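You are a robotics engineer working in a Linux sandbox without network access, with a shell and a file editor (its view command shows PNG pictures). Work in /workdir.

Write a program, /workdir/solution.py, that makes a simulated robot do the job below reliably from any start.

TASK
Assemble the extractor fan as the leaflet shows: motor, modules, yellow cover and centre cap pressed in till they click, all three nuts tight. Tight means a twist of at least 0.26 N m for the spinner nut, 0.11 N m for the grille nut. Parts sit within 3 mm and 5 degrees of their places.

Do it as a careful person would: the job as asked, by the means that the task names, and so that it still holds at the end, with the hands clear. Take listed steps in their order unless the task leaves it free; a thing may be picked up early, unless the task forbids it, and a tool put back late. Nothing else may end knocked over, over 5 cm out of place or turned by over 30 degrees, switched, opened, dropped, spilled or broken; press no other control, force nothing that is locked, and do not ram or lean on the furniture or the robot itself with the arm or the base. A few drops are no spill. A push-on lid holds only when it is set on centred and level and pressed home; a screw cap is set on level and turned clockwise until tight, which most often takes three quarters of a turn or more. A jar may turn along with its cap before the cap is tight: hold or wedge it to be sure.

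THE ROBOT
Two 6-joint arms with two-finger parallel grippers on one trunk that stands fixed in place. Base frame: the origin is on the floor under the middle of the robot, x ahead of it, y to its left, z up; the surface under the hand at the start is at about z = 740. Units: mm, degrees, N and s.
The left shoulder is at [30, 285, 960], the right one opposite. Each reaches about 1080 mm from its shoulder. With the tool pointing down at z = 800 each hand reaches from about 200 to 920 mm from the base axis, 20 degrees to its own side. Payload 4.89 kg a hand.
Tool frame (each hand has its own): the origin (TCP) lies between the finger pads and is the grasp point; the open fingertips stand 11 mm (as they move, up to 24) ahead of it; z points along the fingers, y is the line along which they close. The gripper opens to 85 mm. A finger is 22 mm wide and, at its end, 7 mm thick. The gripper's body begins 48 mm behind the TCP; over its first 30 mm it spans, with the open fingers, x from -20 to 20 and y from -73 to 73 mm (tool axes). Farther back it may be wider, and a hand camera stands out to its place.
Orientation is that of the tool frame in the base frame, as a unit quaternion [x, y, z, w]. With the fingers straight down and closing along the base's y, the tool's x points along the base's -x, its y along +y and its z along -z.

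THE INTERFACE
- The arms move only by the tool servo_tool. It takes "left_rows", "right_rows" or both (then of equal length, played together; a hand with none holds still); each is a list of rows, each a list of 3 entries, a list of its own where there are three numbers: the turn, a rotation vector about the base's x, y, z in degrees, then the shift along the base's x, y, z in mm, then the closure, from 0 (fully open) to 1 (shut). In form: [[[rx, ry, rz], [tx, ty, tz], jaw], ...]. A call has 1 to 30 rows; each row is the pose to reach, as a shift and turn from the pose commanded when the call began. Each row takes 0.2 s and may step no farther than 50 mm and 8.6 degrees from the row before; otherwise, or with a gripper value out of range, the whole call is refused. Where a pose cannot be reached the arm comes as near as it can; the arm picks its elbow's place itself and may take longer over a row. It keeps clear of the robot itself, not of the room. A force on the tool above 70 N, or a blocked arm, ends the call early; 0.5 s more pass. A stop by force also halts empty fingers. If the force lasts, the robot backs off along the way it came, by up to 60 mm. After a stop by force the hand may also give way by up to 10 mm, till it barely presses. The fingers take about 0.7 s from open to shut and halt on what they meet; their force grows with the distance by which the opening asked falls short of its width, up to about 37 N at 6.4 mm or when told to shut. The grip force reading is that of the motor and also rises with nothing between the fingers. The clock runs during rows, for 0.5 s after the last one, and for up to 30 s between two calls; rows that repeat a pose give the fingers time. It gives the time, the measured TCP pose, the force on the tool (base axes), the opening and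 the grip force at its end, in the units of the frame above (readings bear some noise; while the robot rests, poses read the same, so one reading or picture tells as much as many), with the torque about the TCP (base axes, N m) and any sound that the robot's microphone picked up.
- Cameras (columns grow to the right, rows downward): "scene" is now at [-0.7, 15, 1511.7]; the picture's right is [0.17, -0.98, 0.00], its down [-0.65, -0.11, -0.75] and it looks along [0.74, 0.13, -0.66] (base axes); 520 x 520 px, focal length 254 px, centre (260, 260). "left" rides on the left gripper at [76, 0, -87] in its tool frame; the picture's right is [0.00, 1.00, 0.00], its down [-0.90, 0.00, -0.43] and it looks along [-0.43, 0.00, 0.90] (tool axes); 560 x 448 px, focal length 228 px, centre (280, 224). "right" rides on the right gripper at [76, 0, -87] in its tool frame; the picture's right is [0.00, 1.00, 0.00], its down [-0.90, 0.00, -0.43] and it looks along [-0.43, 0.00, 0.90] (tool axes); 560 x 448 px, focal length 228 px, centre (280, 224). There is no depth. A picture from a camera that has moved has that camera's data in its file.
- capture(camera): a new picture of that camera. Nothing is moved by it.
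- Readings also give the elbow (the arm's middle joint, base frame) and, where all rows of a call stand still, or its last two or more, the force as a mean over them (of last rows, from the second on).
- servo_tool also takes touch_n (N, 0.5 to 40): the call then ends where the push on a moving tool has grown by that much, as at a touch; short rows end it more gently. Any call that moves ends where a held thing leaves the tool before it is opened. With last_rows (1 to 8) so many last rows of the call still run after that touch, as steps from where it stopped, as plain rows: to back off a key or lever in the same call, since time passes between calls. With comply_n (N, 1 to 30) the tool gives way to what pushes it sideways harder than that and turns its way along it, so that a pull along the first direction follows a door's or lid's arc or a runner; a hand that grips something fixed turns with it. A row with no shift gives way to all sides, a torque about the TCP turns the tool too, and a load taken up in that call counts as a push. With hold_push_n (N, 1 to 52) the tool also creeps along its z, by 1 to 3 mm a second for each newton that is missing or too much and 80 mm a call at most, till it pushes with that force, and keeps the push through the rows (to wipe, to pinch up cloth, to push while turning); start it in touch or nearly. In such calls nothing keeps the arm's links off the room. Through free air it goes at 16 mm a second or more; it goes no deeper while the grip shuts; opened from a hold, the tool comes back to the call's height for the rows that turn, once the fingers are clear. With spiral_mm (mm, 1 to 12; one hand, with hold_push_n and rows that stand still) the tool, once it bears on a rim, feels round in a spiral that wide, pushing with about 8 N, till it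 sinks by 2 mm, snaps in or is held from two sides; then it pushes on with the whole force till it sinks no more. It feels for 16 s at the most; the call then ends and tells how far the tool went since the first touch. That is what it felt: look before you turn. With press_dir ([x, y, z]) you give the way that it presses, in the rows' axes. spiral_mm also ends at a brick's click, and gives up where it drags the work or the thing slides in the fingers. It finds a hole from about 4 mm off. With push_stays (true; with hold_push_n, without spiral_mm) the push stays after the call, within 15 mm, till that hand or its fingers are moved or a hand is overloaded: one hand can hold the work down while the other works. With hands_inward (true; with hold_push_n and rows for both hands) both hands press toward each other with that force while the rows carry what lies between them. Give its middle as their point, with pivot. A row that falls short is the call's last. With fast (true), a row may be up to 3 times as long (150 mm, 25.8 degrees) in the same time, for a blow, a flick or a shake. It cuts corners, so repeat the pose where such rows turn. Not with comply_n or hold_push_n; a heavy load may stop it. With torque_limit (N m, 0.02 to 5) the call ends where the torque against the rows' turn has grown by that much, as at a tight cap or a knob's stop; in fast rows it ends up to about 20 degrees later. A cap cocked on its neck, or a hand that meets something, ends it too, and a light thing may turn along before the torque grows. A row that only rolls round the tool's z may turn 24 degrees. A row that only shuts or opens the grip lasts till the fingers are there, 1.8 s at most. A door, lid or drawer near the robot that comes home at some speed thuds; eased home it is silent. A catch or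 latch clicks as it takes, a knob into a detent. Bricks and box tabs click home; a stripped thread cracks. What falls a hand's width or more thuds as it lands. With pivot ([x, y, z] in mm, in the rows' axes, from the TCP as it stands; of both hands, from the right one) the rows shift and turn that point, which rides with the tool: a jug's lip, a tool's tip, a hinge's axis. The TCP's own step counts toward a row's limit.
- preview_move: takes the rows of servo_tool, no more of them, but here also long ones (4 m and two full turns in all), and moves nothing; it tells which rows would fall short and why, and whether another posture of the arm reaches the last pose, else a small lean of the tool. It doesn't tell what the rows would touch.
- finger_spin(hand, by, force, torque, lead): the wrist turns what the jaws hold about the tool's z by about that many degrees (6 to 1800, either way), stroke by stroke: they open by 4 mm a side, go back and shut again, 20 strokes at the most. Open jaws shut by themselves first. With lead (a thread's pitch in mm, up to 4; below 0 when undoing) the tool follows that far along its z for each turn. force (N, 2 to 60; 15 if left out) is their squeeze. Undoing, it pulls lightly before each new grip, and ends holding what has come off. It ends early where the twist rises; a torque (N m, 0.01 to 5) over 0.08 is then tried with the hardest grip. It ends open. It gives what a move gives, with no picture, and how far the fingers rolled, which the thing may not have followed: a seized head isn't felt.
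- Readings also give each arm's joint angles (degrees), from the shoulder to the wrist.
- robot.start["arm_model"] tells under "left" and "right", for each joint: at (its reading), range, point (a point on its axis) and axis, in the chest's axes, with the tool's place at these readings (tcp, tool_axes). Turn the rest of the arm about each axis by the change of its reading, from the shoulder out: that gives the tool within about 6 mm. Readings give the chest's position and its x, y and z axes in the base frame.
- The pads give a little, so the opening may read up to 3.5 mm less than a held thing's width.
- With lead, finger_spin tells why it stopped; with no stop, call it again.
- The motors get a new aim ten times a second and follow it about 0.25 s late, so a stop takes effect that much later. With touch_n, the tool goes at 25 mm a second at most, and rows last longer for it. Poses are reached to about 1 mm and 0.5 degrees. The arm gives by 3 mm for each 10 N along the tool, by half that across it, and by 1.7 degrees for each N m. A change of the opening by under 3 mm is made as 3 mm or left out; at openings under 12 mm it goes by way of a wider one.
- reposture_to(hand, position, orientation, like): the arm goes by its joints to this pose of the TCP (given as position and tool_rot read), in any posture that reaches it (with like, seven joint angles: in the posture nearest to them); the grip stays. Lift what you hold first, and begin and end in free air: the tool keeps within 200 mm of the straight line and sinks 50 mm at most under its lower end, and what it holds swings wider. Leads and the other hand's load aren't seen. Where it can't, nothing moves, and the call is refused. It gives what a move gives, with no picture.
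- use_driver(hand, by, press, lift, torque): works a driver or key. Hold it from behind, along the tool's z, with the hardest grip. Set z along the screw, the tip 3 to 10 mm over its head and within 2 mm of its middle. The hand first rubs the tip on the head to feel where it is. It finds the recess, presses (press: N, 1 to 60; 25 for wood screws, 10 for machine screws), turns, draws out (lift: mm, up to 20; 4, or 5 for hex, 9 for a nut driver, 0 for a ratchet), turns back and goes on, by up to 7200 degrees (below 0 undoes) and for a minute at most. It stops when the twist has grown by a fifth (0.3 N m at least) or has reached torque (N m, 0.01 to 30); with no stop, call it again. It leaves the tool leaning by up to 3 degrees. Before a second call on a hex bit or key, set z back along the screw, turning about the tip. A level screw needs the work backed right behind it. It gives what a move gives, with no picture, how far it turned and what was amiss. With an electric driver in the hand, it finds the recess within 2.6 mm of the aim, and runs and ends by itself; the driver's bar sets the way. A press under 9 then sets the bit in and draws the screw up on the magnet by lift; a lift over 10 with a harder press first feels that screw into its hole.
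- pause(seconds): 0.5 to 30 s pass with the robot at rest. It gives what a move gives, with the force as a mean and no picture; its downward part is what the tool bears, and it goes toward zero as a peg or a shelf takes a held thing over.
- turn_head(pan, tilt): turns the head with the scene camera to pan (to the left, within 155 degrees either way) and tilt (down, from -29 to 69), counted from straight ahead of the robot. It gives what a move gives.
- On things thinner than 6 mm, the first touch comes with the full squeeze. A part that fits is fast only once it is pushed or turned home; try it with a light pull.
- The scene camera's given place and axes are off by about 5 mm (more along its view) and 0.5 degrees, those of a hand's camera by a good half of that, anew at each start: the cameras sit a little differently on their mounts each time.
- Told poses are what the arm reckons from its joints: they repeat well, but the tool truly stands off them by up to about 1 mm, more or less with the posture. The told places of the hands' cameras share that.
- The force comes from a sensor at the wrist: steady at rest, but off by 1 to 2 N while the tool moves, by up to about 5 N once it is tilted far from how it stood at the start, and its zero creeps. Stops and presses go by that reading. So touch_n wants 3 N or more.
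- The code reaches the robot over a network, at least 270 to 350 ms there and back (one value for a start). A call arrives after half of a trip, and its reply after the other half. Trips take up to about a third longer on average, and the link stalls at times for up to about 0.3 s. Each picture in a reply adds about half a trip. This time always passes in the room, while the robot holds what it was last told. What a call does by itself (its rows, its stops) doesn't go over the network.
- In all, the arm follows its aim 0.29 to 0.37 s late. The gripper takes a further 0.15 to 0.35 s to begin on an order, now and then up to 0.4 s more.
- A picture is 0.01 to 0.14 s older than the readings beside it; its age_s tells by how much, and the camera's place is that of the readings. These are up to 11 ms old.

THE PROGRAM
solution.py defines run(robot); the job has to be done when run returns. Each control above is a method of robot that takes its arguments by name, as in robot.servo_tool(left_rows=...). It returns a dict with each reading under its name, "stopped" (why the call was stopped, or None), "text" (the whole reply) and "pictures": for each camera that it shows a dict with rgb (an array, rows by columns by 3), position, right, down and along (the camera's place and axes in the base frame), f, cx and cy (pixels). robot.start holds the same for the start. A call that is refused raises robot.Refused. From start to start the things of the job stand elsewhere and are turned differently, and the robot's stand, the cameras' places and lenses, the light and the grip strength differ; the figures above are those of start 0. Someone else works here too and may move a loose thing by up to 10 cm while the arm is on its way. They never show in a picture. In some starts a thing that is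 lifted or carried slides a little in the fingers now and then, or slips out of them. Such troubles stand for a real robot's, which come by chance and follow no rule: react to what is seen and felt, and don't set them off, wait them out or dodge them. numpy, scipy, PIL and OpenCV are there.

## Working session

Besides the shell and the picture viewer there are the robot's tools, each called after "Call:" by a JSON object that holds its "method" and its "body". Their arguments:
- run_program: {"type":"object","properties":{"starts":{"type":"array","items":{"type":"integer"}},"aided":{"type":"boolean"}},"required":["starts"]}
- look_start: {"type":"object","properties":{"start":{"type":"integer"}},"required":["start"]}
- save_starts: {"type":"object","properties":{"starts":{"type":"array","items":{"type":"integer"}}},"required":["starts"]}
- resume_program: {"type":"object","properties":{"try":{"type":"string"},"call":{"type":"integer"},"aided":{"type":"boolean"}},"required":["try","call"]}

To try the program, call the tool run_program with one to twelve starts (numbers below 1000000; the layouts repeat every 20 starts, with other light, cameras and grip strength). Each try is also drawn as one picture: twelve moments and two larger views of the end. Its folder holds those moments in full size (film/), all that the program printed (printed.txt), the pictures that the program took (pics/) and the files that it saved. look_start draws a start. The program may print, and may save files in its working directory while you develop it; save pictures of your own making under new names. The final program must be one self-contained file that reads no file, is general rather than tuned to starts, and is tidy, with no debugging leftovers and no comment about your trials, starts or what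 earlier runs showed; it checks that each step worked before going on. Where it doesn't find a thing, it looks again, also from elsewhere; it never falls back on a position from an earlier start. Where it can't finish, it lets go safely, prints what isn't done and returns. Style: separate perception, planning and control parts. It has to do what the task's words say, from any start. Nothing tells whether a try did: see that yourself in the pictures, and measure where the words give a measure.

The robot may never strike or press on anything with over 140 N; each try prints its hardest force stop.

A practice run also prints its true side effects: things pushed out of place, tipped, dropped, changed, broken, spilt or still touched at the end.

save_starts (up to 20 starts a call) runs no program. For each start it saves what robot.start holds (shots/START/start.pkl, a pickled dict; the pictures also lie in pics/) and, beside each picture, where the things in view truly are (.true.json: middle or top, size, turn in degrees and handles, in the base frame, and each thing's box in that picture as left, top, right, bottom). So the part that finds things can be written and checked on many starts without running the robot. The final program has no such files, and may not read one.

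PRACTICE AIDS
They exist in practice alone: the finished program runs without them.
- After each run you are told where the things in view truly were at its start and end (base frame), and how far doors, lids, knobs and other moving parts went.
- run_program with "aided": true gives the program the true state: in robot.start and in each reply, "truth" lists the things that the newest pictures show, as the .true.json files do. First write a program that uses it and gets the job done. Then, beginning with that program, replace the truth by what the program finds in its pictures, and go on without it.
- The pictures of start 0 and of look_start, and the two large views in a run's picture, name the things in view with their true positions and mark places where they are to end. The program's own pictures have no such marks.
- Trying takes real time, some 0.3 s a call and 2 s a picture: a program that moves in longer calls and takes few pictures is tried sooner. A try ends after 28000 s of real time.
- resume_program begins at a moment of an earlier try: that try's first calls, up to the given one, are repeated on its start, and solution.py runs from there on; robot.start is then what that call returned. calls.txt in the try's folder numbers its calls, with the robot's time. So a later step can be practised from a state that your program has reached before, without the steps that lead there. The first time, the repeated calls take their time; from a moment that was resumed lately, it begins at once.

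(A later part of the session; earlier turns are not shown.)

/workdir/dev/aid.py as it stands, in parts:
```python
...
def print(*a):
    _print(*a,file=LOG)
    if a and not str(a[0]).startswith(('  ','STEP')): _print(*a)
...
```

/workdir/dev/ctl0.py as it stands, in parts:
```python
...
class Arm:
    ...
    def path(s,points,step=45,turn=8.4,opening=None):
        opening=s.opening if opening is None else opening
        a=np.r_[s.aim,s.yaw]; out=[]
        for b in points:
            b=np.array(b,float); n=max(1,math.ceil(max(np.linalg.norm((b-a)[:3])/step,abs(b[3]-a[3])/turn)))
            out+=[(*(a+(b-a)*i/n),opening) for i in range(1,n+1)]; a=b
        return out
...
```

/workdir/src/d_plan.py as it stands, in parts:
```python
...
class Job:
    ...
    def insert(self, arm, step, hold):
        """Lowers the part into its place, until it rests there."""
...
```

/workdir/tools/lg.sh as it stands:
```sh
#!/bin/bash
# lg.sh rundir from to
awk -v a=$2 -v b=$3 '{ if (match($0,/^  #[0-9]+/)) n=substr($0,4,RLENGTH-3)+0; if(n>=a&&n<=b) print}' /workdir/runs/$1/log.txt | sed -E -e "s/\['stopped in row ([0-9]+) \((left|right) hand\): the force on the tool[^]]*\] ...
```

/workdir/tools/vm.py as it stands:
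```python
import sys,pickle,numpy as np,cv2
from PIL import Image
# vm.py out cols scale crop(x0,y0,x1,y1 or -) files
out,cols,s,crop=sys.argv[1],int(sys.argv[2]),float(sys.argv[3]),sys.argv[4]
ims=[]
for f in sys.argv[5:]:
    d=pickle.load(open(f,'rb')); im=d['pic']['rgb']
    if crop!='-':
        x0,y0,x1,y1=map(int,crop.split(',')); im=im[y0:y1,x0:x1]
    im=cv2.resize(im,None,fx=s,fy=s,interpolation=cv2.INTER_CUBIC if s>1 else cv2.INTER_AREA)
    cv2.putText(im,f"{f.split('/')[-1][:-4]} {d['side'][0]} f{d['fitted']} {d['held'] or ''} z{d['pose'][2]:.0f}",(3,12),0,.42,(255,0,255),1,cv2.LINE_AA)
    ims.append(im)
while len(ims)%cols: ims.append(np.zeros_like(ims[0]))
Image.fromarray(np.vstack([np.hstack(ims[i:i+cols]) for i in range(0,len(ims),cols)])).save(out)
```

Call:
{"method": "run_program", "body": {"starts": [21,22,24,26,27,29,30,32,33,34,36,37], "aided": true}}

```text
start 21: the program ran to its end; ended at 639 s after 245 calls; force stops 0; side effects: none; picture: runs/021_start21/film.png
truly, at the start (base frame, mm): fan housing middle [669.0, 61.0, 802.0], turned 9.0 degrees; fan impeller middle [827.0, -161.0, 760.0], turned -88.0 degrees; motor capacitor middle [711.0, -297.0, 760.0], turned -88.0 degrees; insect screen middle [686.0, 429.0, 753.0], turned -100.0 degrees; front grille middle [848.0, 401.0, 778.0], turned -100.0 degrees; fan motor middle [847.0, -317.0, 782.0], turned -88.0 degrees; spinner nut middle [772.0, -330.0, 750.0], turned -88.0 degrees; timer module middle [715.0, -147.0, 756.0], turned -88.0 degrees; humidity sensor middle [705.0, -212.0, 756.0], turned -88.0 degrees; terminal cover middle [640.0, -165.0, 752.0], turned -88.0 degrees; grille nut middle [644.0, -255.0, 750.0], turned -88.0 degrees; grille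 nut middle [647.0, -330.0, 750.0], turned -88.0 degrees; centre cap middle [769.0, -255.0, 750.0], turned -88.0 degrees; module tray middle [748.0, -236.0, 745.0], turned -88.0 degrees; green parts tray middle [789.0, 411.0, 745.0], turned -100.0 degrees
truly, at the end (base frame, mm): fan housing middle [668.0, 61.0, 802.0], turned 5.0 degrees; fan impeller middle [668.0, 63.0, 816.0], turned -82.0 degrees; motor capacitor middle [724.0, 130.0, 822.0], turned -40.0 degrees; insect screen middle [668.0, 61.0, 835.0], turned -110.0 degrees; front grille middle [668.0, 61.0, 836.0], turned 5.0 degrees; spinner nut middle [668.0, 61.0, 839.0], turned -104.0 degrees; terminal cover middle [617.0, 127.0, 815.0], turned 5.0 degrees; centre cap middle [668.0, 61.0, 870.0], turned -55.0 degrees; green parts tray middle [789.0, 411.0, 745.0], turned -100.0 degrees; module tray middle [748.0, -236.0, 745.0], turned -88.0 degrees
Trying the grille nut again: the grille nut slipped out of the fingers.
The fan is assembled.
END t 638.9 cpu 4

start 22: the program ran to its end; ended at 680 s after 249 calls; force stops 0; side effects: none; picture: runs/021_start22/film.png
truly, at the start (base frame, mm): fan housing middle [650.0, 84.0, 802.0], turned 65.0 degrees; fan impeller middle [776.0, -196.0, 760.0], turned -93.0 degrees; motor capacitor middle [647.0, -321.0, 760.0], turned -93.0 degrees; insect screen middle [610.0, 370.0, 753.0], turned -90.0 degrees; front grille middle [775.0, 370.0, 778.0], turned -90.0 degrees; fan motor middle [780.0, -353.0, 782.0], turned -93.0 degrees; spinner nut middle [705.0, -359.0, 750.0], turned -93.0 degrees; timer module middle [665.0, -171.0, 756.0], turned -93.0 degrees; humidity sensor middle [650.0, -236.0, 756.0], turned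 -93.0 degrees; terminal cover middle [590.0, -182.0, 752.0], turned -93.0 degrees; grille nut middle [585.0, -272.0, 750.0], turned -93.0 degrees; grille nut middle [580.0, -347.0, 750.0], turned -93.0 degrees; centre cap middle [709.0, -284.0, 750.0], turned -93.0 degrees; green parts tray middle [715.0, 370.0, 745.0], turned -90.0 degrees; module tray middle [690.0, -263.0, 745.0], turned -93.0 degrees; fan leaflet middle [1006.0, 71.0, 873.0], turned -89.0 degrees
truly, at the end (base frame, mm): fan housing middle [649.0, 84.0, 802.0], turned 60.0 degrees; fan impeller middle [649.0, 85.0, 816.0], turned -87.0 degrees; motor capacitor middle [625.0, 169.0, 822.0], turned 10.0 degrees; insect screen middle [649.0, 84.0, 835.0], turned -105.0 degrees; front grille middle [649.0, 83.0, 836.0], turned 60.0 degrees; spinner nut middle [649.0, 84.0, 839.0], turned -110.0 degrees; humidity sensor middle [735.0, 105.0, 818.0], turned 60.0 degrees; grille nut middle [613.0, 20.0, 857.0], turned 123.0 degrees; centre cap middle [649.0, 83.0, 870.0], turned -57.0 degrees; green parts tray middle [715.0, 370.0, 745.0], turned -90.0 degrees; module tray middle [690.0, -263.0, 745.0], turned -93.0 degrees
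The fan is assembled.
END t 679.5 cpu 4

start 24: the program ran to its end; ended at 634 s after 231 calls; force stops 0; side effects: none; picture: runs/021_start24/film.png
truly, at the start (base frame, mm): fan housing middle [622.0, 154.0, 802.0], turned 168.0 degrees; fan impeller middle [775.0, -119.0, 760.0], turned -96.0 degrees; motor capacitor middle [640.0, -236.0, 760.0], turned -96.0 degrees; insect screen middle [607.0, 429.0, 753.0], turned -90.0 degrees; front grille middle [772.0, 428.0, 778.0], turned -90.0 degrees; fan motor middle [772.0, -276.0, 782.0], turned -96.0 degrees; spinner nut middle [696.0, -278.0, 750.0], turned -96.0 degrees; timer module middle [666.0, -88.0, 756.0], turned -96.0 degrees; humidity sensor middle [650.0, -181.0, 756.0], turned -140.0 degrees; terminal cover middle [590.0, -95.0, 752.0], turned -96.0 degrees; grille nut middle [580.0, -185.0, 750.0], turned -96.0 degrees; grille nut middle [572.0, -259.0, 750.0], turned -96.0 degrees; centre cap middle [704.0, -203.0, 750.0], turned -96.0 degrees; green parts tray middle [712.0, 429.0, 745.0], turned -90.0 degrees; module tray middle [686.0, -181.0, 745.0], turned -96.0 degrees
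truly, at the end (base frame, mm): fan housing middle [622.0, 154.0, 802.0], turned 168.0 degrees; fan impeller middle [622.0, 155.0, 816.0], turned -73.0 degrees; motor capacitor middle [548.0, 105.0, 822.0], turned 138.0 degrees; insect screen middle [623.0, 154.0, 835.0], turned -102.0 degrees; front grille middle [623.0, 154.0, 836.0], turned 168.0 degrees; fan motor middle [622.0, 154.0, 804.0], turned -73.0 degrees; spinner nut middle [622.0, 154.0, 839.0], turned -89.0 degrees; terminal cover middle [651.0, 76.0, 815.0], turned 168.0 degrees; grille nut middle [694.0, 138.0, 857.0], turned -127.0 degrees; centre cap middle [623.0, 154.0, 870.0], turned -58.0 degrees; green parts tray middle [712.0, 429.0, 745.0], turned -90.0 degrees; module tray middle [686.0, -181.0, 745.0], turned -96.0 degrees
The fan is assembled.
END t 633.7 cpu 3

start 26: the program ran to its end; ended at 647 s after 231 calls; force stops 0; side effects: none; picture: runs/021_start26/film.png
truly, at the start (base frame, mm): fan housing middle [647.0, 77.0, 802.0], turned 146.0 degrees; fan impeller middle [779.0, -182.0, 760.0], turned -93.0 degrees; motor capacitor middle [650.0, -306.0, 760.0], turned -93.0 degrees; insect screen middle [615.0, 429.0, 753.0], turned -100.0 degrees; front grille middle [777.0, 400.0, 778.0], turned -100.0 degrees; fan motor middle [783.0, -338.0, 782.0], turned -93.0 degrees; spinner nut middle [708.0, -344.0, 750.0], turned -93.0 degrees; timer module middle [668.0, -156.0, 756.0], turned -93.0 degrees; humidity sensor middle [653.0, -221.0, 756.0], turned -93.0 degrees; terminal cover middle [593.0, -167.0, 752.0], turned -93.0 degrees; grille nut middle [587.0, -257.0, 750.0], turned -93.0 degrees; grille nut middle [583.0, -332.0, 750.0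], turned -93.0 degrees; centre cap middle [712.0, -269.0, 750.0], turned -93.0 degrees; module tray middle [693.0, -248.0, 745.0], turned -93.0 degrees
truly, at the end (base frame, mm): fan housing middle [646.0, 79.0, 802.0], turned 142.0 degrees; fan impeller middle [646.0, 81.0, 816.0], turned -81.0 degrees; motor capacitor middle [559.0, 67.0, 822.0], turned 97.0 degrees; insect screen middle [646.0, 79.0, 835.0], turned -113.0 degrees; front grille middle [646.0, 79.0, 836.0], turned 142.0 degrees; spinner nut middle [646.0, 79.0, 839.0], turned -102.0 degrees; terminal cover middle [639.0, -4.0, 815.0], turned 142.0 degrees; centre cap middle [646.0, 79.0, 870.0], turned -68.0 degrees; green parts tray middle [718.0, 410.0, 745.0], turned -100.0 degrees; module tray middle [693.0, -248.0, 745.0], turned -93.0 degrees
The fan is assembled.
END t 646.5 cpu 3

start 27: the program ran to its end; ended at 642 s after 229 calls; force stops 0; side effects: none; picture: runs/021_start27/film.png
truly, at the start (base frame, mm): fan housing middle [643.0, -47.0, 802.0], turned 14.0 degrees; fan impeller middle [729.0, -291.0, 760.0], turned -92.0 degrees; motor capacitor middle [602.0, -417.0, 760.0], turned -92.0 degrees; insect screen middle [560.0, 270.0, 753.0], turned -90.0 degrees; front grille middle [725.0, 270.0, 778.0], turned -90.0 degrees; fan motor middle [736.0, -447.0, 782.0], turned -92.0 degrees; spinner nut middle [661.0, -455.0, 750.0], turned -92.0 degrees; timer module middle [618.0, -268.0, 756.0], turned -92.0 degrees; humidity sensor middle [598.0, -316.0, 756.0], turned 36.0 degrees; terminal cover middle [542.0, -280.0, 752.0], turned -92.0 degrees; grille nut middle [539.0, -370.0, 750.0], turned -92.0 degrees; grille nut middle [536.0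, -445.0, 750.0], turned -92.0 degrees; centre cap middle [664.0, -380.0, 750.0], turned -92.0 degrees; module tray middle [644.0, -359.0, 745.0], turned -92.0 degrees; green parts tray middle [665.0, 270.0, 745.0], turned -90.0 degrees; yellow t-shirt middle [933.0, -456.0, 776.0], its own corners (two of the hem, then the upper outer ends) [[854.0, -460.0, 745.0], [926.0, -452.0, 745.0], [982.0, -554.0, 745.0], [878.0, -379.0, 745.0]], the middle of its top edge [1017.0, -479.0, 749.0], 21% lying open
truly, at the end (base frame, mm): fan housing middle [643.0, -47.0, 802.0], turned 10.0 degrees; fan impeller middle [643.0, -45.0, 816.0], turned -91.0 degrees; motor capacitor middle [693.0, 26.0, 822.0], turned -35.0 degrees; insect screen middle [643.0, -47.0, 835.0], turned -125.0 degrees; front grille middle [643.0, -48.0, 836.0], turned 10.0 degrees; spinner nut middle [643.0, -47.0, 839.0], turned -113.0 degrees; terminal cover middle [586.0, 14.0, 815.0], turned 10.0 degrees; grille nut middle [715.0, -34.0, 857.0], turned -105.0 degrees; grille nut middle [571.0, -60.0, 857.0], turned 58.0 degrees; centre cap middle [643.0, -48.0, 870.0], turned -65.0 degrees; module tray middle [644.0, -359.0, 745.0], turned -92.0 degrees; green parts tray middle [665.0, 270.0, 745.0], turned -90.0 degrees
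The fan is assembled.
END t 642.1 cpu 4

start 29: the program ran to its end; ended at 653 s after 251 calls; force stops 0; side effects: none; picture: runs/021_start29/film.png
truly, at the start (base frame, mm): fan housing middle [562.0, 131.0, 802.0], turned -120.0 degrees; fan impeller middle [664.0, -142.0, 760.0], turned -84.0 degrees; motor capacitor middle [556.0, -285.0, 760.0], turned -84.0 degrees; insect screen middle [510.0, 420.0, 753.0], turned -90.0 degrees; front grille middle [675.0, 420.0, 778.0], turned -90.0 degrees; fan motor middle [693.0, -296.0, 782.0], turned -84.0 degrees; spinner nut middle [619.0, -314.0, 750.0], turned -84.0 degrees; timer module middle [550.0, -135.0, 756.0], turned -84.0 degrees; humidity sensor middle [545.0, -201.0, 756.0], turned -84.0 degrees; terminal cover middle [477.0, -158.0, 752.0], turned -84.0 degrees; grille nut middle [487.0, -247.0, 750.0], turned -84.0 degrees; grille nut middle [494.0, -322.0, 750.0], turned -84.0 degrees; centre cap middle [611.0, -239.0, 750.0], turned -84.0 degrees; green parts tray middle [615.0, 420.0, 745.0], turned -90.0 degrees; yellow t-shirt middle [883.0, -305.0, 776.0], its own corners (two of the hem, then the upper outer ends) [[804.0, -310.0, 745.0], [876.0, -302.0, 745.0], [933.0, -404.0, 745.0], [828.0, -229.0, 745.0]], the middle of its top edge [967.0, -328.0, 749.0], 21% lying open; fan leaflet middle [907.0, 83.0, 873.0], turned -88.0 degrees
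truly, at the end (base frame, mm): fan housing middle [561.0, 128.0, 802.0], turned -121.0 degrees; fan impeller middle [561.0, 130.0, 816.0], turned -116.0 degrees; motor capacitor middle [584.0, 43.0, 822.0], turned -151.0 degrees; insect screen middle [561.0, 128.0, 835.0], turned -106.0 degrees; front grille middle [561.0, 129.0, 836.0], turned -121.0 degrees; fan motor middle [561.0, 128.0, 804.0], turned -56.0 degrees; spinner nut middle [561.0, 128.0, 839.0], turned -76.0 degrees; terminal cover middle [644.0, 131.0, 815.0], turned -121.0 degrees; grille nut middle [523.0, 66.0, 857.0], turned 120.0 degrees; grille nut middle [599.0, 191.0, 857.0], turned -56.0 degrees; centre cap middle [561.0, 128.0, 872.0], turned -46.0 degrees; green parts tray middle [615.0, 420.0, 745.0], turned -90.0 degrees; module tray middle [590.0, -221.0, 745.0], turned -84.0 degrees
The fan is assembled.
END t 652.5 cpu 4

start 30: the program ran to its end; ended at 638 s after 243 calls; force stops 0; side effects: none; picture: runs/021_start30/film.png
truly, at the start (base frame, mm): fan housing middle [619.0, -7.0, 802.0], turned -74.0 degrees; fan impeller middle [720.0, -253.0, 760.0], turned -87.0 degrees; motor capacitor middle [606.0, -391.0, 760.0], turned -87.0 degrees; insect screen middle [555.0, 291.0, 753.0], turned -94.0 degrees; front grille middle [720.0, 280.0, 778.0], turned -94.0 degrees; fan motor middle [742.0, -408.0, 782.0], turned -87.0 degrees; spinner nut middle [668.0, -422.0, 750.0], turned -87.0 degrees; timer module middle [607.0, -241.0, 756.0], turned -87.0 degrees; humidity sensor middle [599.0, -306.0, 756.0], turned -87.0 degrees; terminal cover middle [533.0, -260.0, 752.0], turned -87.0 degrees; grille nut middle [539.0, -350.0, 750.0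], turned -87.0 degrees; grille nut middle [543.0, -425.0, 750.0], turned -87.0 degrees; centre cap middle [664.0, -347.0, 750.0], turned -87.0 degrees; module tray middle [642.0, -329.0, 745.0], turned -87.0 degrees; green parts tray middle [660.0, 284.0, 745.0], turned -94.0 degrees; fan leaflet middle [916.0, -79.0, 873.0], turned -89.0 degrees
truly, at the end (base frame, mm): fan housing middle [620.0, -8.0, 802.0], turned -74.0 degrees; fan impeller middle [620.0, -7.0, 816.0], turned -73.0 degrees; motor capacitor middle [698.0, -50.0, 822.0], turned -119.0 degrees; insect screen middle [621.0, -9.0, 835.0], turned -118.0 degrees; front grille middle [620.0, -8.0, 836.0], turned -74.0 degrees; fan motor middle [620.0, -8.0, 804.0], turned -72.0 degrees; spinner nut middle [620.0, -8.0, 839.0], turned -87.0 degrees; terminal cover middle [675.0, 54.0, 815.0], turned -74.0 degrees; grille nut middle [640.0, -78.0, 857.0], turned 171.0 degrees; centre cap middle [620.0, -8.0, 870.0], turned -58.0 degrees; module tray middle [642.0, -329.0, 745.0], turned -87.0 degrees; green parts tray middle [660.0, 284.0, 745.0], turned -94.0 degrees
The fan is assembled.
END t 638.3 cpu 4

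start 32: the program ran to its end; ended at 606 s after 227 calls; force stops 0; side effects: none; picture: runs/021_start32/film.png
truly, at the start (base frame, mm): fan housing middle [541.0, 37.0, 802.0], turned -52.0 degrees; fan impeller middle [664.0, -229.0, 760.0], turned -94.0 degrees; motor capacitor middle [534.0, -352.0, 760.0], turned -94.0 degrees; insect screen middle [508.0, 344.0, 753.0], turned -89.0 degrees; front grille middle [673.0, 347.0, 778.0], turned -89.0 degrees; fan motor middle [667.0, -386.0, 782.0], turned -94.0 degrees; spinner nut middle [592.0, -391.0, 750.0], turned -94.0 degrees; timer module middle [554.0, -203.0, 756.0], turned -94.0 degrees; humidity sensor middle [568.0, -255.0, 756.0], turned 33.0 degrees; terminal cover middle [478.0, -213.0, 752.0], turned -94.0 degrees; grille nut middle [472.0, -303.0, 750.0], turned -94.0 degrees; grille nut middle [467.0, -378.0, 750.0], turned -94.0 degrees; centre cap middle [597.0, -316.0, 750.0], turned -94.0 degrees; module tray middle [578.0, -295.0, 745.0], turned -94.0 degrees; fan leaflet middle [876.0, -21.0, 873.0], turned -91.0 degrees; green parts tray middle [613.0, 346.0, 745.0], turned -89.0 degrees
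truly, at the end (base frame, mm): fan housing middle [541.0, 34.0, 802.0], turned -57.0 degrees; fan impeller middle [541.0, 35.0, 816.0], turned -85.0 degrees; motor capacitor middle [628.0, 17.0, 822.0], turned -102.0 degrees; insect screen middle [541.0, 34.0, 835.0], turned -117.0 degrees; front grille middle [541.0, 34.0, 836.0], turned -57.0 degrees; spinner nut middle [541.0, 34.0, 839.0], turned -106.0 degrees; terminal cover middle [576.0, 110.0, 815.0], turned -57.0 degrees; grille nut middle [581.0, -27.0, 857.0], turned -169.0 degrees; grille nut middle [502.0, 95.0, 857.0], turned 9.0 degrees; centre cap middle [541.0, 34.0, 870.0], turned -56.0 degrees; module tray middle [578.0, -295.0, 745.0], turned -94.0 degrees; green parts tray middle [613.0, 346.0, 745.0], turned -89.0 degrees
The fan is assembled.
END t 605.6 cpu 4

start 33: the program ran to its end; ended at 647 s after 251 calls; force stops 0; side effects: none; picture: runs/021_start33/film.png
truly, at the start (base frame, mm): fan housing middle [558.0, 109.0, 802.0], turned 163.0 degrees; fan impeller middle [726.0, -138.0, 760.0], turned -93.0 degrees; motor capacitor middle [598.0, -263.0, 760.0], turned -93.0 degrees; insect screen middle [560.0, 420.0, 753.0], turned -90.0 degrees; front grille middle [725.0, 420.0, 778.0], turned -90.0 degrees; fan motor middle [731.0, -294.0, 782.0], turned -93.0 degrees; spinner nut middle [656.0, -301.0, 750.0], turned -93.0 degrees; timer module middle [615.0, -113.0, 756.0], turned -93.0 degrees; humidity sensor middle [600.0, -178.0, 756.0], turned -93.0 degrees; terminal cover middle [540.0, -125.0, 752.0], turned -93.0 degrees; grille nut middle [535.0, -214.0, 750.0], turned -93.0 degrees; grille nut middle [531.0, -289.0, 750.0], turned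 -93.0 degrees; centre cap middle [659.0, -237.0, 750.0], turned 137.0 degrees; module tray middle [641.0, -205.0, 745.0], turned -93.0 degrees; yellow t-shirt middle [933.0, -305.0, 776.0], its own corners (two of the hem, then the upper outer ends) [[854.0, -310.0, 745.0], [926.0, -302.0, 745.0], [983.0, -404.0, 745.0], [878.0, -229.0, 745.0]], the middle of its top edge [1017.0, -328.0, 749.0], 21% lying open; small washing tub middle [930.0, -315.0, 785.0], turned -90.0 degrees
truly, at the end (base frame, mm): fan housing middle [559.0, 110.0, 802.0], turned 160.0 degrees; fan impeller middle [559.0, 111.0, 816.0], turned -80.0 degrees; motor capacitor middle [479.0, 72.0, 822.0], turned 100.0 degrees; insect screen middle [559.0, 111.0, 835.0], turned -110.0 degrees; front grille middle [560.0, 111.0, 836.0], turned 160.0 degrees; fan motor middle [559.0, 110.0, 804.0], turned -81.0 degrees; spinner nut middle [559.0, 110.0, 839.0], turned -101.0 degrees; terminal cover middle [577.0, 29.0, 815.0], turned 160.0 degrees; grille nut middle [490.0, 135.0, 857.0], turned 38.0 degrees; grille nut middle [627.0, 86.0, 857.0], turned -135.0 degrees; centre cap middle [560.0, 111.0, 870.0], turned 174.0 degrees; green parts tray middle [665.0, 420.0, 745.0], turned -90.0 degrees; module tray middle [641.0, -205.0, 745.0], turned -93.0 degrees
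The fan is assembled.
END t 646.9 cpu 4

start 34: the program ran to its end; ended at 651 s after 236 calls; force stops 0; side effects: none; picture: runs/021_start34/film.png
truly, at the start (base frame, mm): fan housing middle [668.0, 119.0, 802.0], turned 108.0 degrees; fan impeller middle [777.0, -118.0, 760.0], turned -90.0 degrees; motor capacitor middle [655.0, -250.0, 760.0], turned -90.0 degrees; insect screen middle [645.0, 475.0, 753.0], turned -100.0 degrees; front grille middle [808.0, 447.0, 778.0], turned -100.0 degrees; fan motor middle [790.0, -275.0, 782.0], turned -90.0 degrees; spinner nut middle [715.0, -285.0, 750.0], turned -90.0 degrees; timer module middle [665.0, -100.0, 756.0], turned -90.0 degrees; humidity sensor middle [653.0, -165.0, 756.0], turned -90.0 degrees; terminal cover middle [590.0, -115.0, 752.0], turned -90.0 degrees; grille nut middle [590.0, -205.0, 750.0], turned -90.0 degrees; grille nut middle [590.0, -280.0, 750.0], turned -90.0 degrees; centre cap middle [739.0, -210.0, 750.0], turned 116.0 degrees; module tray middle [695.0, -190.0, 745.0], turned -90.0 degrees; green parts tray middle [749.0, 457.0, 745.0], turned -100.0 degrees; yellow t-shirt middle [983.0, -305.0, 776.0], its own corners (two of the hem, then the upper outer ends) [[904.0, -310.0, 745.0], [976.0, -302.0, 745.0], [1033.0, -404.0, 745.0], [928.0, -229.0, 745.0]], the middle of its top edge [1067.0, -328.0, 749.0], 21% lying open
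truly, at the end (base frame, mm): fan housing middle [668.0, 120.0, 802.0], turned 107.0 degrees; fan impeller middle [668.0, 121.0, 816.0], turned -75.0 degrees; motor capacitor middle [590.0, 161.0, 822.0], turned 62.0 degrees; insect screen middle [668.0, 120.0, 835.0], turned -118.0 degrees; front grille middle [669.0, 120.0, 836.0], turned 107.0 degrees; fan motor middle [668.0, 120.0, 804.0], turned -75.0 degrees; spinner nut middle [668.0, 120.0, 839.0], turned 104.0 degrees; terminal cover middle [614.0, 57.0, 815.0], turned 107.0 degrees; grille nut middle [647.0, 190.0, 857.0], turned -8.0 degrees; grille nut middle [690.0, 50.0, 857.0], turned 170.0 degrees; centre cap middle [669.0, 120.0, 870.0], turned 151.0 degrees; green parts tray middle [749.0, 457.0, 745.0], turned -100.0 degrees; module tray middle [695.0, -190.0, 745.0], turned -90.0 degrees
The fan is assembled.
END t 650.6 cpu 4

start 36: the program ran to its end; ended at 555 s after 216 calls; force stops 0; side effects: none; picture: runs/021_start36/film.png
truly, at the start (base frame, mm): fan housing middle [776.0, -7.0, 802.0], turned -170.0 degrees; fan impeller middle [883.0, -237.0, 760.0], turned -93.0 degrees; motor capacitor middle [754.0, -362.0, 760.0], turned -93.0 degrees; insect screen middle [738.0, 370.0, 753.0], turned -96.0 degrees; front grille middle [902.0, 353.0, 778.0], turned -96.0 degrees; fan motor middle [888.0, -394.0, 782.0], turned -93.0 degrees; spinner nut middle [812.0, -400.0, 750.0], turned -93.0 degrees; timer module middle [772.0, -213.0, 756.0], turned -93.0 degrees; humidity sensor middle [757.0, -277.0, 756.0], turned -93.0 degrees; terminal cover middle [697.0, -224.0, 752.0], turned -93.0 degrees; grille nut middle [692.0, -314.0, 750.0], turned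 -93.0 degrees; grille nut middle [688.0, -389.0, 750.0], turned -93.0 degrees; centre cap middle [816.0, -325.0, 750.0], turned -93.0 degrees; module tray middle [797.0, -304.0, 745.0], turned -93.0 degrees
truly, at the end (base frame, mm): fan housing middle [777.0, -9.0, 802.0], turned -175.0 degrees; fan impeller middle [777.0, -8.0, 816.0], turned -100.0 degrees; motor capacitor middle [721.0, -78.0, 822.0], turned 140.0 degrees; insect screen middle [776.0, -9.0, 835.0], turned -115.0 degrees; front grille middle [776.0, -9.0, 836.0], turned -175.0 degrees; fan motor middle [777.0, -9.0, 804.0], turned -102.0 degrees; spinner nut middle [777.0, -9.0, 839.0], turned -122.0 degrees; terminal cover middle [828.0, -75.0, 815.0], turned -175.0 degrees; grille nut middle [704.0, -15.0, 857.0], turned 50.0 degrees; grille nut middle [688.0, -389.0, 750.0], turned -93.0 degrees; centre cap middle [816.0, -325.0, 750.0], turned -93.0 degrees
Stopped: the grille nut or its place is out of reach. Not done: grille nut, centre cap.
END t 554.5 cpu 3

start 37: the program ran to its end; ended at 603 s after 231 calls; force stops 0; side effects: none; picture: runs/021_start37/film.png
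truly, at the start (base frame, mm): fan housing middle [578.0, 83.0, 802.0], turned 42.0 degrees; fan impeller middle [662.0, -154.0, 760.0], turned -87.0 degrees; motor capacitor middle [548.0, -293.0, 760.0], turned -87.0 degrees; insect screen middle [510.0, 370.0, 753.0], turned -90.0 degrees; front grille middle [675.0, 370.0, 778.0], turned -90.0 degrees; fan motor middle [685.0, -310.0, 782.0], turned -87.0 degrees; spinner nut middle [610.0, -324.0, 750.0], turned -87.0 degrees; timer module middle [549.0, -142.0, 756.0], turned -87.0 degrees; humidity sensor middle [552.0, -196.0, 756.0], turned 80.0 degrees; terminal cover middle [475.0, -162.0, 752.0], turned -87.0 degrees; grille nut middle [481.0, -252.0, 750.0], turned -87.0 degrees; grille nut middle [485.0, -327.0, 750.0], turned -87.0 degrees; centre cap middle [603.0, -265.0, 750.0], turned -20.0 degrees; module tray middle [585.0, -230.0, 745.0], turned -87.0 degrees; green parts tray middle [615.0, 370.0, 745.0], turned -90.0 degrees; yellow t-shirt middle [883.0, -356.0, 776.0], its own corners (two of the hem, then the upper outer ends) [[804.0, -360.0, 745.0], [876.0, -352.0, 745.0], [932.0, -454.0, 745.0], [828.0, -279.0, 745.0]], the middle of its top edge [967.0, -379.0, 749.0], 21% lying open
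truly, at the end (base frame, mm): fan housing middle [579.0, 83.0, 802.0], turned 42.0 degrees; fan impeller middle [578.0, 84.0, 816.0], turned -65.0 degrees; motor capacitor middle [582.0, 172.0, 822.0], turned -2.0 degrees; insect screen middle [579.0, 83.0, 835.0], turned -108.0 degrees; front grille middle [578.0, 83.0, 836.0], turned 42.0 degrees; spinner nut middle [579.0, 83.0, 839.0], turned -80.0 degrees; terminal cover middle [498.0, 105.0, 815.0], turned 42.0 degrees; grille nut middle [633.0, 132.0, 857.0], turned -74.0 degrees; centre cap middle [578.0, 83.0, 870.0], turned 13.0 degrees; green parts tray middle [615.0, 370.0, 745.0], turned -90.0 degrees; module tray middle [585.0, -230.0, 745.0], turned -87.0 degrees
The fan is assembled.
END t 602.5 cpu 3
```

```bash
cd /workdir; tools/lg.sh 021_start29 236 251 200; for d in runs/021_*; do echo $d $(grep HOLD $d/log.txt | python3 -c "
import sys,re
seen=set()
for l in sys.stdin:
    m=re.match(r'  HOLD (.*) \[(.*)\] tilt (\d+)',l); v=[float(x) for x in m[2].split()]
    if (max(abs(v[0]),abs(v[2]),abs(v[3]))>1.5 or int(m[3])>1) and m[1] not in seen: seen.add(m[1]); print(m[1],v,m[3],';')
"); done; grep -B3 -A3 "Trying" runs/021_start21/log.txt | cut -c1-220
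```

```text
 #236 r n=3 p=[598.8,191.0,877.6] y=153 F=[1.4,1.1,0.4] Tz=-0.01 g=33.1/0 | nut[599,191,851,-56,0] sing[561,128,740,-121,0]
 #237 r n=1 p=[598.8,190.9,920.2] y=153 F=[1.0,0.8,-0.5] Tz=-0.03 g=33.1/0 | nut[599,191,851,-56,0] sing[561,128,740,-121,0]
STEP centre cap call 237
 #238 r n=23 p=[611.4,-239.2,799.8] y=0 F=[1.4,0.9,0.4] Tz=0.0 g=58.4/0 | cap[611,-239,744,-84,0] sing[561,128,740,-121,0]
 #239 look right centre cap
 #240 r n=8 p=[611.0,-239.6,768.2] y=1 F=[1.4,1.4,0.1] Tz=0.0 g=58.4/0 {touch_n: 5.0} | cap[611,-239,744,-84,0] sing[561,128,740,-121,0]
 #241 r n=1 p=[611.1,-239.6,768.2] y=1 F=[1.1,1.1,0.5] Tz=0.0 g=41.6/31 | cap[611,-240,744,-84,0] sing[561,128,740,-121,0]
 #242 r n=13 p=[560.5,129.0,912.4] y=39 F=[1.0,0.9,-0.2] Tz=-0.02 g=41.6/31 | cap[561,129,888,-46,0] sing[561,128,740,-121,0]
 #243 look right centre cap
 HOLD centre cap [ 0.5 -0.3 -0.2 0. ] tilt 0
 #244 r n=10 p=[561.1,128.2,889.4] y=39 F=[1.6,1.6,1.4] Tz=0.0 g=41.6/31 {touch_n: 4.0} TOUCH10 | cap[561,128,865,-46,0] sing[561,128,740,-121,0]
 #245 r n=3 p=[561.0,128.2,889.4] y=39 F=[0.6,1.4,0.4] Tz=-0.01 g=51.6/0 [heard: snap] | cap[561,128,865,-46,0] sing[561,128,740,-121,0]
 #246 r n=1 p=[561.0,127.9,911.4] y=39 F=[1.5,1.1,0.1] Tz=-0.03 g=51.6/0 | cap[561,128,865,-46,0] sing[561,128,740,-121,0]
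 #247 r n=1 p=[560.9,127.9,911.5] y=39 F=[1.4,1.3,-0.1] Tz=-0.03 g=0.0/25 | cap[561,128,865,-46,0] sing[561,128,740,-121,0]
 #248 r n=7 p=[560.7,127.9,901.4] y=39 F=[1.5,0.9,0.5] Tz=-0.02 g=0.0/21 {touch_n: 3.0} TOUCH7 | cap[561,128,865,-46,0] sing[561,128,740,-121,0]
 #249 r n=6 p=[560.7,127.9,901.2] y=39 F=[-3.8,-3.6,28.2] Tz=-0.01 g=0.0/21 {hold_push_n: 28.0} | cap[561,128,865,-46,0] sing[561,128,740,-121,0]
 #250 r n=1 p=[560.7,127.8,926.5] y=39 F=[1.0,1.4,0.3] Tz=-0.03 g=0.0/25 | cap[561,128,865,-46,0] sing[561,128,740,-121,0]
The fan is assembled.
 #251 r n=14 p=[430.0,-429.4,990.3] y=0 F=[1.4,1.2,-0.1] Tz=-0.02 g=85.2/0 | cap[561,128,865,-46,0] sing[561,128,740,-121,0]
END t 652.5 cpu 4
runs/021_start21 spinner nut [-0.5, 0.4, 2.9, 0.0] 0 ; humidity sensor [0.1, -0.0, -1.7, -0.4] 0 ; timer [-0.3, -0.1, -3.4, -0.2] 0 ; centre cap [0.4, 0.5, 3.9, 0.0] 1 ;
runs/021_start22 timer [-0.3, -0.0, -2.6, -0.3] 1 ;
runs/021_start24
runs/021_start26
runs/021_start27
runs/021_start29 grille [0.2, -0.1, -1.8, 0.1] 0 ;
runs/021_start30 terminal cover [-0.5, 0.3, -1.9, -0.0] 0 ;
runs/021_start32 grille nut [1.3, -0.6, 2.1, 0.0] 0 ;
runs/021_start33 grille [-0.3, 0.5, -1.9, -0.0] 0 ;
runs/021_start34 grille nut [-0.2, 0.1, 1.6, 0.0] 0 ; centre cap [0.2, -0.6, 5.2, 0.0] 0 ;
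runs/021_start36
runs/021_start37
  #171 t=405.9 r n=8 p=[643.9, -255.2, 771.2] y=0 F=[0.6, -0.3, -0.5] Tz=0.0 g=39.6/0 {'touch_n': 5.0}  |  nut[644, -255, 744, -88, 0] sing[668, 61, 740, 5, 0]
  #172 t=407.6 r n=1 p=[643.9, -255.2, 771.4] y=0 F=[0.3, -0.1, -0.5] Tz=0.01 g=23.1/44   |  nut[644, -255, 744, -88, 0] sing[668, 61, 740, 5, 0]
  #173 t=409.6 r n=12 p=[656.7, -212.7, 915.9] y=1 F=[0.5, 0.2, 0.4] Tz=-0.01 g=0.0/31  ['heard: thud', 'stopped in row 6 (right hand): the held thing left the tool;..e is now the measured one'] |  nut[695, -300, 744, 52
Trying the grille nut again: the grille nut slipped out of the fingers.
  #174 t=411.9 r n=7 p=[646.9, -330.1, 803.8] y=0 F=[0.6, 0.1, -0.3] Tz=-0.01 g=38.9/0   |  nut[646, -331, 744, -88, 0] sing[668, 61, 740, 5, 0]
  #175 look right grille nut
  #176 t=414.9 r n=8 p=[645.9, -331.0, 770.5] y=0 F=[0.7, 0.3, -0.4] Tz=0.01 g=38.9/0 {'touch_n': 5.0}  |  nut[646, -331, 744, -88, 0] sing[668, 61, 740, 5, 0]
```

```bash
cd /workdir && grep -c "hold_push_n': 7.0" runs/021_*/log.txt | tr '\n' ' '; echo; grep -c spiral runs/021_*/log.txt | tr '\n' ' '; echo; for d in runs/021_*; do echo $d $(awk '/^STEP/{s=$2} /look/{c[s]++} END{for(k in c) printf "%s:%d ",k,c[k]}' $d/log.txt); done; grep -h "heard" runs/021_*/log.txt | grep -o "heard[^']*" | sort | uniq -c
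```

```text
runs/021_start21/log.txt:1 runs/021_start22/log.txt:1 runs/021_start24/log.txt:0 runs/021_start26/log.txt:0 runs/021_start27/log.txt:0 runs/021_start29/log.txt:2 runs/021_start30/log.txt:3 runs/021_start32/log.txt:0 runs/021_start33/log.txt:4 runs/021_start34/log.txt:2 runs/021_start36/log.txt:3 runs/021_start37/log.txt:0 
runs/021_start21/log.txt:0 runs/021_start22/log.txt:0 runs/021_start24/log.txt:0 runs/021_start26/log.txt:0 runs/021_start27/log.txt:0 runs/021_start29/log.txt:0 runs/021_start30/log.txt:0 runs/021_start32/log.txt:0 runs/021_start33/log.txt:1 runs/021_start34/log.txt:0 runs/021_start36/log.txt:0 runs/021_start37/log.txt:0 
runs/021_start21 :1 humidity:4 terminal:3 capacitor:3 centre:2 grille:9 spinner:2 motor:8 timer:3 insect:6 impeller:4
runs/021_start22 :1 humidity:4 terminal:5 capacitor:3 centre:2 grille:7 spinner:2 motor:8 timer:3 insect:6 impeller:4
runs/021_start24 :1 humidity:7 terminal:3 capacitor:3 centre:3 grille:7 spinner:2 motor:8 timer:3 insect:2 impeller:2
runs/021_start26 :1 humidity:5 terminal:3 capacitor:3 centre:2 grille:7 spinner:2 motor:8 timer:3 insect:6 impeller:2
runs/021_start27 :1 humidity:4 terminal:3 capacitor:3 centre:2 grille:7 spinner:2 motor:8 timer:3 insect:6 impeller:2
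runs/021_start29 :1 humidity:4 terminal:3 capacitor:5 centre:2 grille:7 spinner:2 motor:8 timer:3 insect:2 impeller:8
runs/021_start30 :1 humidity:3 terminal:3 capacitor:4 centre:2 grille:7 spinner:2 motor:8 timer:3 insect:6 impeller:6
runs/021_start32 :1 humidity:4 terminal:3 capacitor:3 centre:2 grille:7 spinner:2 motor:8 timer:3 insect:6 impeller:2
runs/021_start33 :1 humidity:7 terminal:3 capacitor:8 centre:2 grille:7 spinner:2 motor:8 timer:3 insect:2 impeller:2
runs/021_start34 :1 humidity:7 terminal:3 capacitor:5 centre:2 grille:7 spinner:2 motor:8 timer:3 insect:2 impeller:2
runs/021_start36 :1 humidity:4 terminal:3 capacitor:3 grille:5 spinner:2 motor:8 timer:9 insect:2 impeller:6
runs/021_start37 :1 humidity:3 terminal:3 capacitor:3 centre:2 grille:7 spinner:2 motor:8 timer:3 insect:6 impeller:2
     59 heard: snap
      1 heard: thud
```

```bash
cd /workdir && grep -B3 -A4 "HOLD centre cap" runs/021_start34/log.txt | cut -c1-200 | sed 's/, /,/g'; grep -B3 -A2 "HOLD spinner" runs/021_start21/log.txt | cut -c1-200| sed 's/, /,/g'; grep -h -A9 "HOLD centre" runs/021_start2[2467]/log.txt | grep hold_push | cut -c1-200| sed 's/, /,/g'; grep "#173" runs/021_start21/log.txt | cut -c200-; awk '/^STEP capacitor/{f=1} /^STEP terminal/{f=0} f' runs/021_start33/log.txt | grep -v look | cut -c1-230 | sed -E -e "s/\['stopped in row ([0-9]+)[^]]*\]/T\1/" -e 's/, /,/g' -e 's/ t=[0-9.]+//' -e 's/Tz=.*g=[0-9.\/]+//' | cut -c1-130
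```

```text
  #226 t=628.0 r n=1 p=[739.1,-209.8,768.1] y=0 F=[0.5,-0.6,0.5] Tz=-0.01 g=41.6/34   |  cap[739,-210,744,116,0] sing[668,120,740,107,0]
  #227 t=631.5 r n=12 p=[667.6,121.4,911.9] y=37 F=[0.8,-0.6,0.2] Tz=0.0 g=41.6/33   |  cap[668,121,893,150,0] sing[668,120,740,107,0]
  #228 look right centre cap
  HOLD centre cap [ 0.2 -0.6  5.2  0. ] tilt 0
  #229 t=635.5 r n=12 p=[668.2,120.2,885.6] y=37 F=[0.4,0.0,1.4] Tz=0.0 g=41.6/34 {'touch_n': 4.0} ['stopped in row 12 (right hand): the force on the tool change..far along as the tool got'] |  ca
  #230 t=637.6 r n=3 p=[668.2,120.2,885.6] y=37 F=[0.5,0.0,0.5] Tz=0.0 g=51.2/0   |  cap[669,120,865,151,0] sing[668,120,740,107,0]
  #231 t=638.8 r n=1 p=[668.1,120.2,911.2] y=37 F=[1.0,-0.3,0.3] Tz=-0.02 g=51.2/0   |  cap[669,120,865,151,0] sing[668,120,740,107,0]
  #232 t=640.6 r n=1 p=[668.2,120.2,911.1] y=37 F=[1.0,-0.3,0.0] Tz=-0.02 g=0.0/27   |  cap[669,120,865,151,0] sing[668,120,740,107,0]
  #47 t=102.7 r n=1 p=[771.6,-329.8,771.0] y=0 F=[0.3,-0.1,-0.2] Tz=0.0 g=21.4/43   |  nut[772,-329,744,-88,0] sing[669,61,740,9,0]
  #48 t=106.2 r n=13 p=[668.2,60.7,915.1] y=22 F=[0.7,0.0,-0.5] Tz=-0.01 g=21.4/44   |  nut[668,62,891,-67,0] sing[669,61,740,9,0]
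  #49 look right spinner nut
  HOLD spinner nut [-0.5  0.4  2.9  0. ] tilt 0
  #50 t=111.9 r n=21 p=[668.8,60.4,860.9] y=22 F=[0.4,-0.4,1.0] Tz=0.0 g=21.4/44 {'touch_n': 4.0} ['stopped in row 21 (right hand): the force on the tool change..far along as the tool got'] |  nut
  #51 t=114.3 r n=7 p=[668.8,60.6,860.5] y=-135 F=[2.7,0.9,0.2] Tz=0.0 g=21.4/44 {'torque_limit': 0.1}  |  nut[669,61,836,136,0] sing[669,61,740,9,0]
  #247 t=674.1 r n=6 p=[649.2,84.4,900.3] y=34 F=[-4.9,-3.7,28.0] Tz=-0.01 g=0.0/33 {'hold_push_n': 28.0} ['heard: snap'] |  cap[649,83,864,-57,0] sing[649,84,740,60,0]
  #229 t=628.4 r n=6 p=[621.2,154.6,900.3] y=40 F=[-3.9,-3.6,27.4] Tz=0.04 g=0.0/25 {'hold_push_n': 28.0} ['heard: snap'] |  cap[623,154,864,-58,0] sing[622,154,740,168,0]
  #229 t=641.1 r n=6 p=[646.4,79.0,900.3] y=25 F=[-5.1,-3.7,29.0] Tz=0.01 g=0.0/29 {'hold_push_n': 28.0} ['heard: snap'] |  cap[646,79,864,-68,0] sing[646,79,740,142,0]
  #227 t=637.6 r n=6 p=[643.4,-47.2,900.1] y=27 F=[-5.0,-2.8,27.9] Tz=0.03 g=0.0/32 {'hold_push_n': 28.0} ['heard: snap'] |  cap[643,-48,864,-65,0] sing[643,-47,740,10,0]
ut[695, -300, 744, 52, 0] sing[668, 61, 740, 5, 0]
STEP capacitor call 109
  #110 l n=9 p=[429.2,429.7,990.2] y=0 F=[0.2,0.6,0.2]    | itor[598,-263,744,-93,0] sing[558,109,740,160,0]
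  #111 r n=10 p=[597.6,-262.6,823.6] y=1 F=[-0.6,-0.1,0.1]    | itor[598,-263,744,-93,0] sing[558,109,740,160,0]
  #113 r n=10 p=[597.8,-262.9,781.6] y=1 F=[-0.8,0.0,1.0]  {'touch_n': 5.0}  | itor[598,-263,744,-93,0] sing[558,109,740,160,0]
  #114 r n=1 p=[597.8,-262.9,781.7] y=1 F=[-0.6,-0.1,1.1]    | itor[598,-263,744,-93,0] sing[558,109,740,160,0]
  #115 r n=28 p=[478.2,71.0,926.0] y=-166 F=[-0.4,0.2,0.0]    | itor[478,71,888,100,0] sing[558,109,740,160,0]
  HOLD capacitor [-0.  -0.  -0.3  0. ] tilt 0
  #117 r n=3 p=[478.3,71.2,867.8] y=-166 F=[-1.1,0.2,-0.4]    | itor[478,71,830,100,0] sing[558,109,740,160,0]
  HOLD capacitor [ 0.1  0.1 -0.1  0. ] tilt 0
  #119 r n=11 p=[478.6,70.5,853.9] y=-166 F=[-1.1,0.3,0.7]  {'touch_n': 4.0} T8 | itor[479,71,816,100,0] sing
  #120 r n=5 p=[478.5,70.5,853.9] y=-166 F=[-1.0,0.4,0.4]  {'touch_n': 6.0} T3 | itor[479,71,816,100,0] sing[
  #121 r n=4 p=[478.4,70.3,853.6] y=-166 F=[-2.3,-1.5,7.0]  {'hold_push_n': 7.0}  | itor[478,70,816,100,0] sing[558,109,740,160,0]
  HOLD capacitor [0.3 0.2 0.1 0. ] tilt 0
  #123 r n=1 p=[478.3,70.7,868.8] y=-166 F=[-1.0,0.7,-0.8]    | itor[478,71,831,100,0] sing[558,109,740,160,0]
  #124 r n=2 p=[478.4,70.8,869.0] y=-166 F=[-0.7,0.9,-0.9]    | itor[478,71,831,100,0] sing[558,109,740,160,0]
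  HOLD capacitor [ 0.1 -0.3 -0.3  0. ] tilt 0
  #126 r n=11 p=[478.3,70.8,854.2] y=-166 F=[-1.1,-0.5,0.7]  {'touch_n': 4.0} T8 | itor[478,71,816,100,0] si
  #127 r n=5 p=[478.2,70.6,854.0] y=-166 F=[-0.7,-0.5,0.5]  {'touch_n': 6.0} T3 | itor[478,71,816,100,0] sin
  #128 r n=4 p=[478.1,70.4,853.7] y=-166 F=[-2.4,-2.0,6.6]  {'hold_push_n': 7.0}  | itor[478,71,816,100,0] sing[558,109,740,160,0]
  HOLD capacitor [-0.2 -0.6  0.   0. ] tilt 0
  #130 r n=1 p=[478.5,70.4,868.5] y=-166 F=[-1.0,0.3,-0.4]    | itor[478,71,831,100,0] sing[558,109,740,160,0]
  #131 r n=2 p=[478.7,70.6,868.7] y=-166 F=[-0.8,0.3,-0.6]    | itor[478,71,831,100,0] sing[558,109,740,160,0]
  HOLD capacitor [ 0.4 -0.6  0.   0. ] tilt 0
  #133 r n=11 p=[478.4,70.8,853.8] y=-166 F=[-0.6,0.4,0.7]  {'touch_n': 4.0} T8 | itor[479,71,816,100,0] sin
  #134 r n=5 p=[478.3,70.6,853.7] y=-166 F=[-0.9,0.2,0.6]  {'touch_n': 6.0} T3 | itor[478,71,816,100,0] sing
  #135 r n=4 p=[478.2,70.5,853.5] y=-166 F=[-2.1,-1.4,6.7]  {'hold_push_n': 7.0}  | itor[478,71,816,100,0] sing[558,109,740,160,0]
  HOLD capacitor [-0.1 -0.5  0.2  0. ] tilt 0
  #137 r n=4 p=[478.9,69.7,843.9] y=-166 F=[-0.7,0.1,1.5]  {'hold_push_n': 9.0,'spiral_mm': 3.0} ['the right tool went since the f
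  #138 r n=3 p=[478.9,69.6,842.9] y=-166 F=[-1.0,0.5,-0.6]    | itor[479,70,806,100,0] sing[559,110,740,160,0]
  #139 r n=1 p=[478.7,69.5,872.3] y=-166 F=[-0.4,0.0,-0.5]    | itor[479,70,806,100,0] sing[559,110,740,160,0]
  #140 r n=1 p=[478.8,69.6,872.5] y=-166 F=[-0.2,0.2,-0.4]    | itor[479,70,806,100,0] sing[559,110,740,160,0]
  #141 r n=6 p=[479.3,70.0,861.8] y=-166 F=[-0.3,0.2,0.3]  {'touch_n': 3.0} T6 | itor[479,70,806,100,0] sing[
  #142 r n=6 p=[479.3,70.1,861.7] y=-166 F=[-4.8,-4.6,24.7]  {'hold_push_n': 25.0}  | itor[479,70,806,100,0] sing[559,110,740,160,
  #143 r n=2 p=[479.1,70.0,919.9] y=-166 F=[-1.1,-0.3,0.2]    | itor[479,70,806,100,0] sing[559,110,740,160,0]
```

```bash
cd /workdir
cat > tools/data.py <<'E'
import pickle,glob,numpy as np
def load(f): d=pickle.load(open(f,'rb')); d['f']=f; return d
def index(pat='runs/02[01]_*/v*.pkl'):
    out=[]
    for f in sorted(glob.glob('/workdir/'+pat)):
        d=load(f); out.append({k:d[k] for k in('f','side','pose','gap','fitted','held')})
    return out
E
python3 - <<'E'
import sys; sys.path.insert(0,'tools')
from data import *
import cv2
from PIL import Image
from scipy.spatial.transform import Rotation as R
I=index(); print(len(I))
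for run in ('020_start28','021_start21','021_start22','021_start24'):
  for side in ('left','right'):
    d=load([i for i in I if run in i['f'] and i['side']==side][0]['f']); P=d['pic']; r=R.from_quat(d['q'])
    print(run,side,r.inv().apply(np.array(P['position'])-d['pose'][:3]).round(1),r.inv().apply(P['along']).round(3),P['f'],P['cx'],P['cy'])
rows=[]
for run,held in (('021_start22',0),('021_start22',1),('021_start30',0),('021_start30',1)):
    row=[]
    for k in (0,1,2,3,4,5,6,9,11):
        c=[i for i in I if run in i['f'] and i['fitted']==k and bool(i['held'])==bool(held) and (held or i['pose'][2]<880)]
        im=load(c[0]['f'])['pic']['rgb']
        im=im[215:315,240:320] if held else im[180:280,240:320]
        im=(255*(im/255.)**.7).astype(np.uint8)
        row.append(cv2.resize(im,None,fx=2.6,fy=2.6,interpolation=cv2.INTER_CUBIC))
    rows.append(np.hstack(row))
Image.fromarray(np.vstack(rows)).save('tmp/a.png')
E
```

```text
672
020_start28 left [ 75.6   1.  -87.8] [-0.428 -0.002  0.904] 227.7 280.0 224.0
020_start28 right [ 75.1   1.2 -85.6] [-0.431  0.001  0.902] 227.7 280.0 224.0
021_start21 left [ 75.9   0.1 -87.5] [-0.429  0.     0.903] 227.7 280.0 224.0
021_start21 right [ 75.5  -1.  -86.1] [-0.431  0.     0.902] 227.7 280.0 224.0
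021_start22 left [ 76.4  -0.3 -87.6] [-0.427 -0.003  0.904] 227.7 280.0 224.0
021_start22 right [ 77.6  -0.5 -86. ] [-0.431 -0.001  0.902] 227.7 280.0 224.0
021_start24 left [ 76.4   0.6 -87.6] [-0.429 -0.003  0.903] 227.7 280.0 224.0
021_start24 right [ 77.    0.8 -86.9] [-0.432  0.001  0.902] 227.7 280.0 224.0
```

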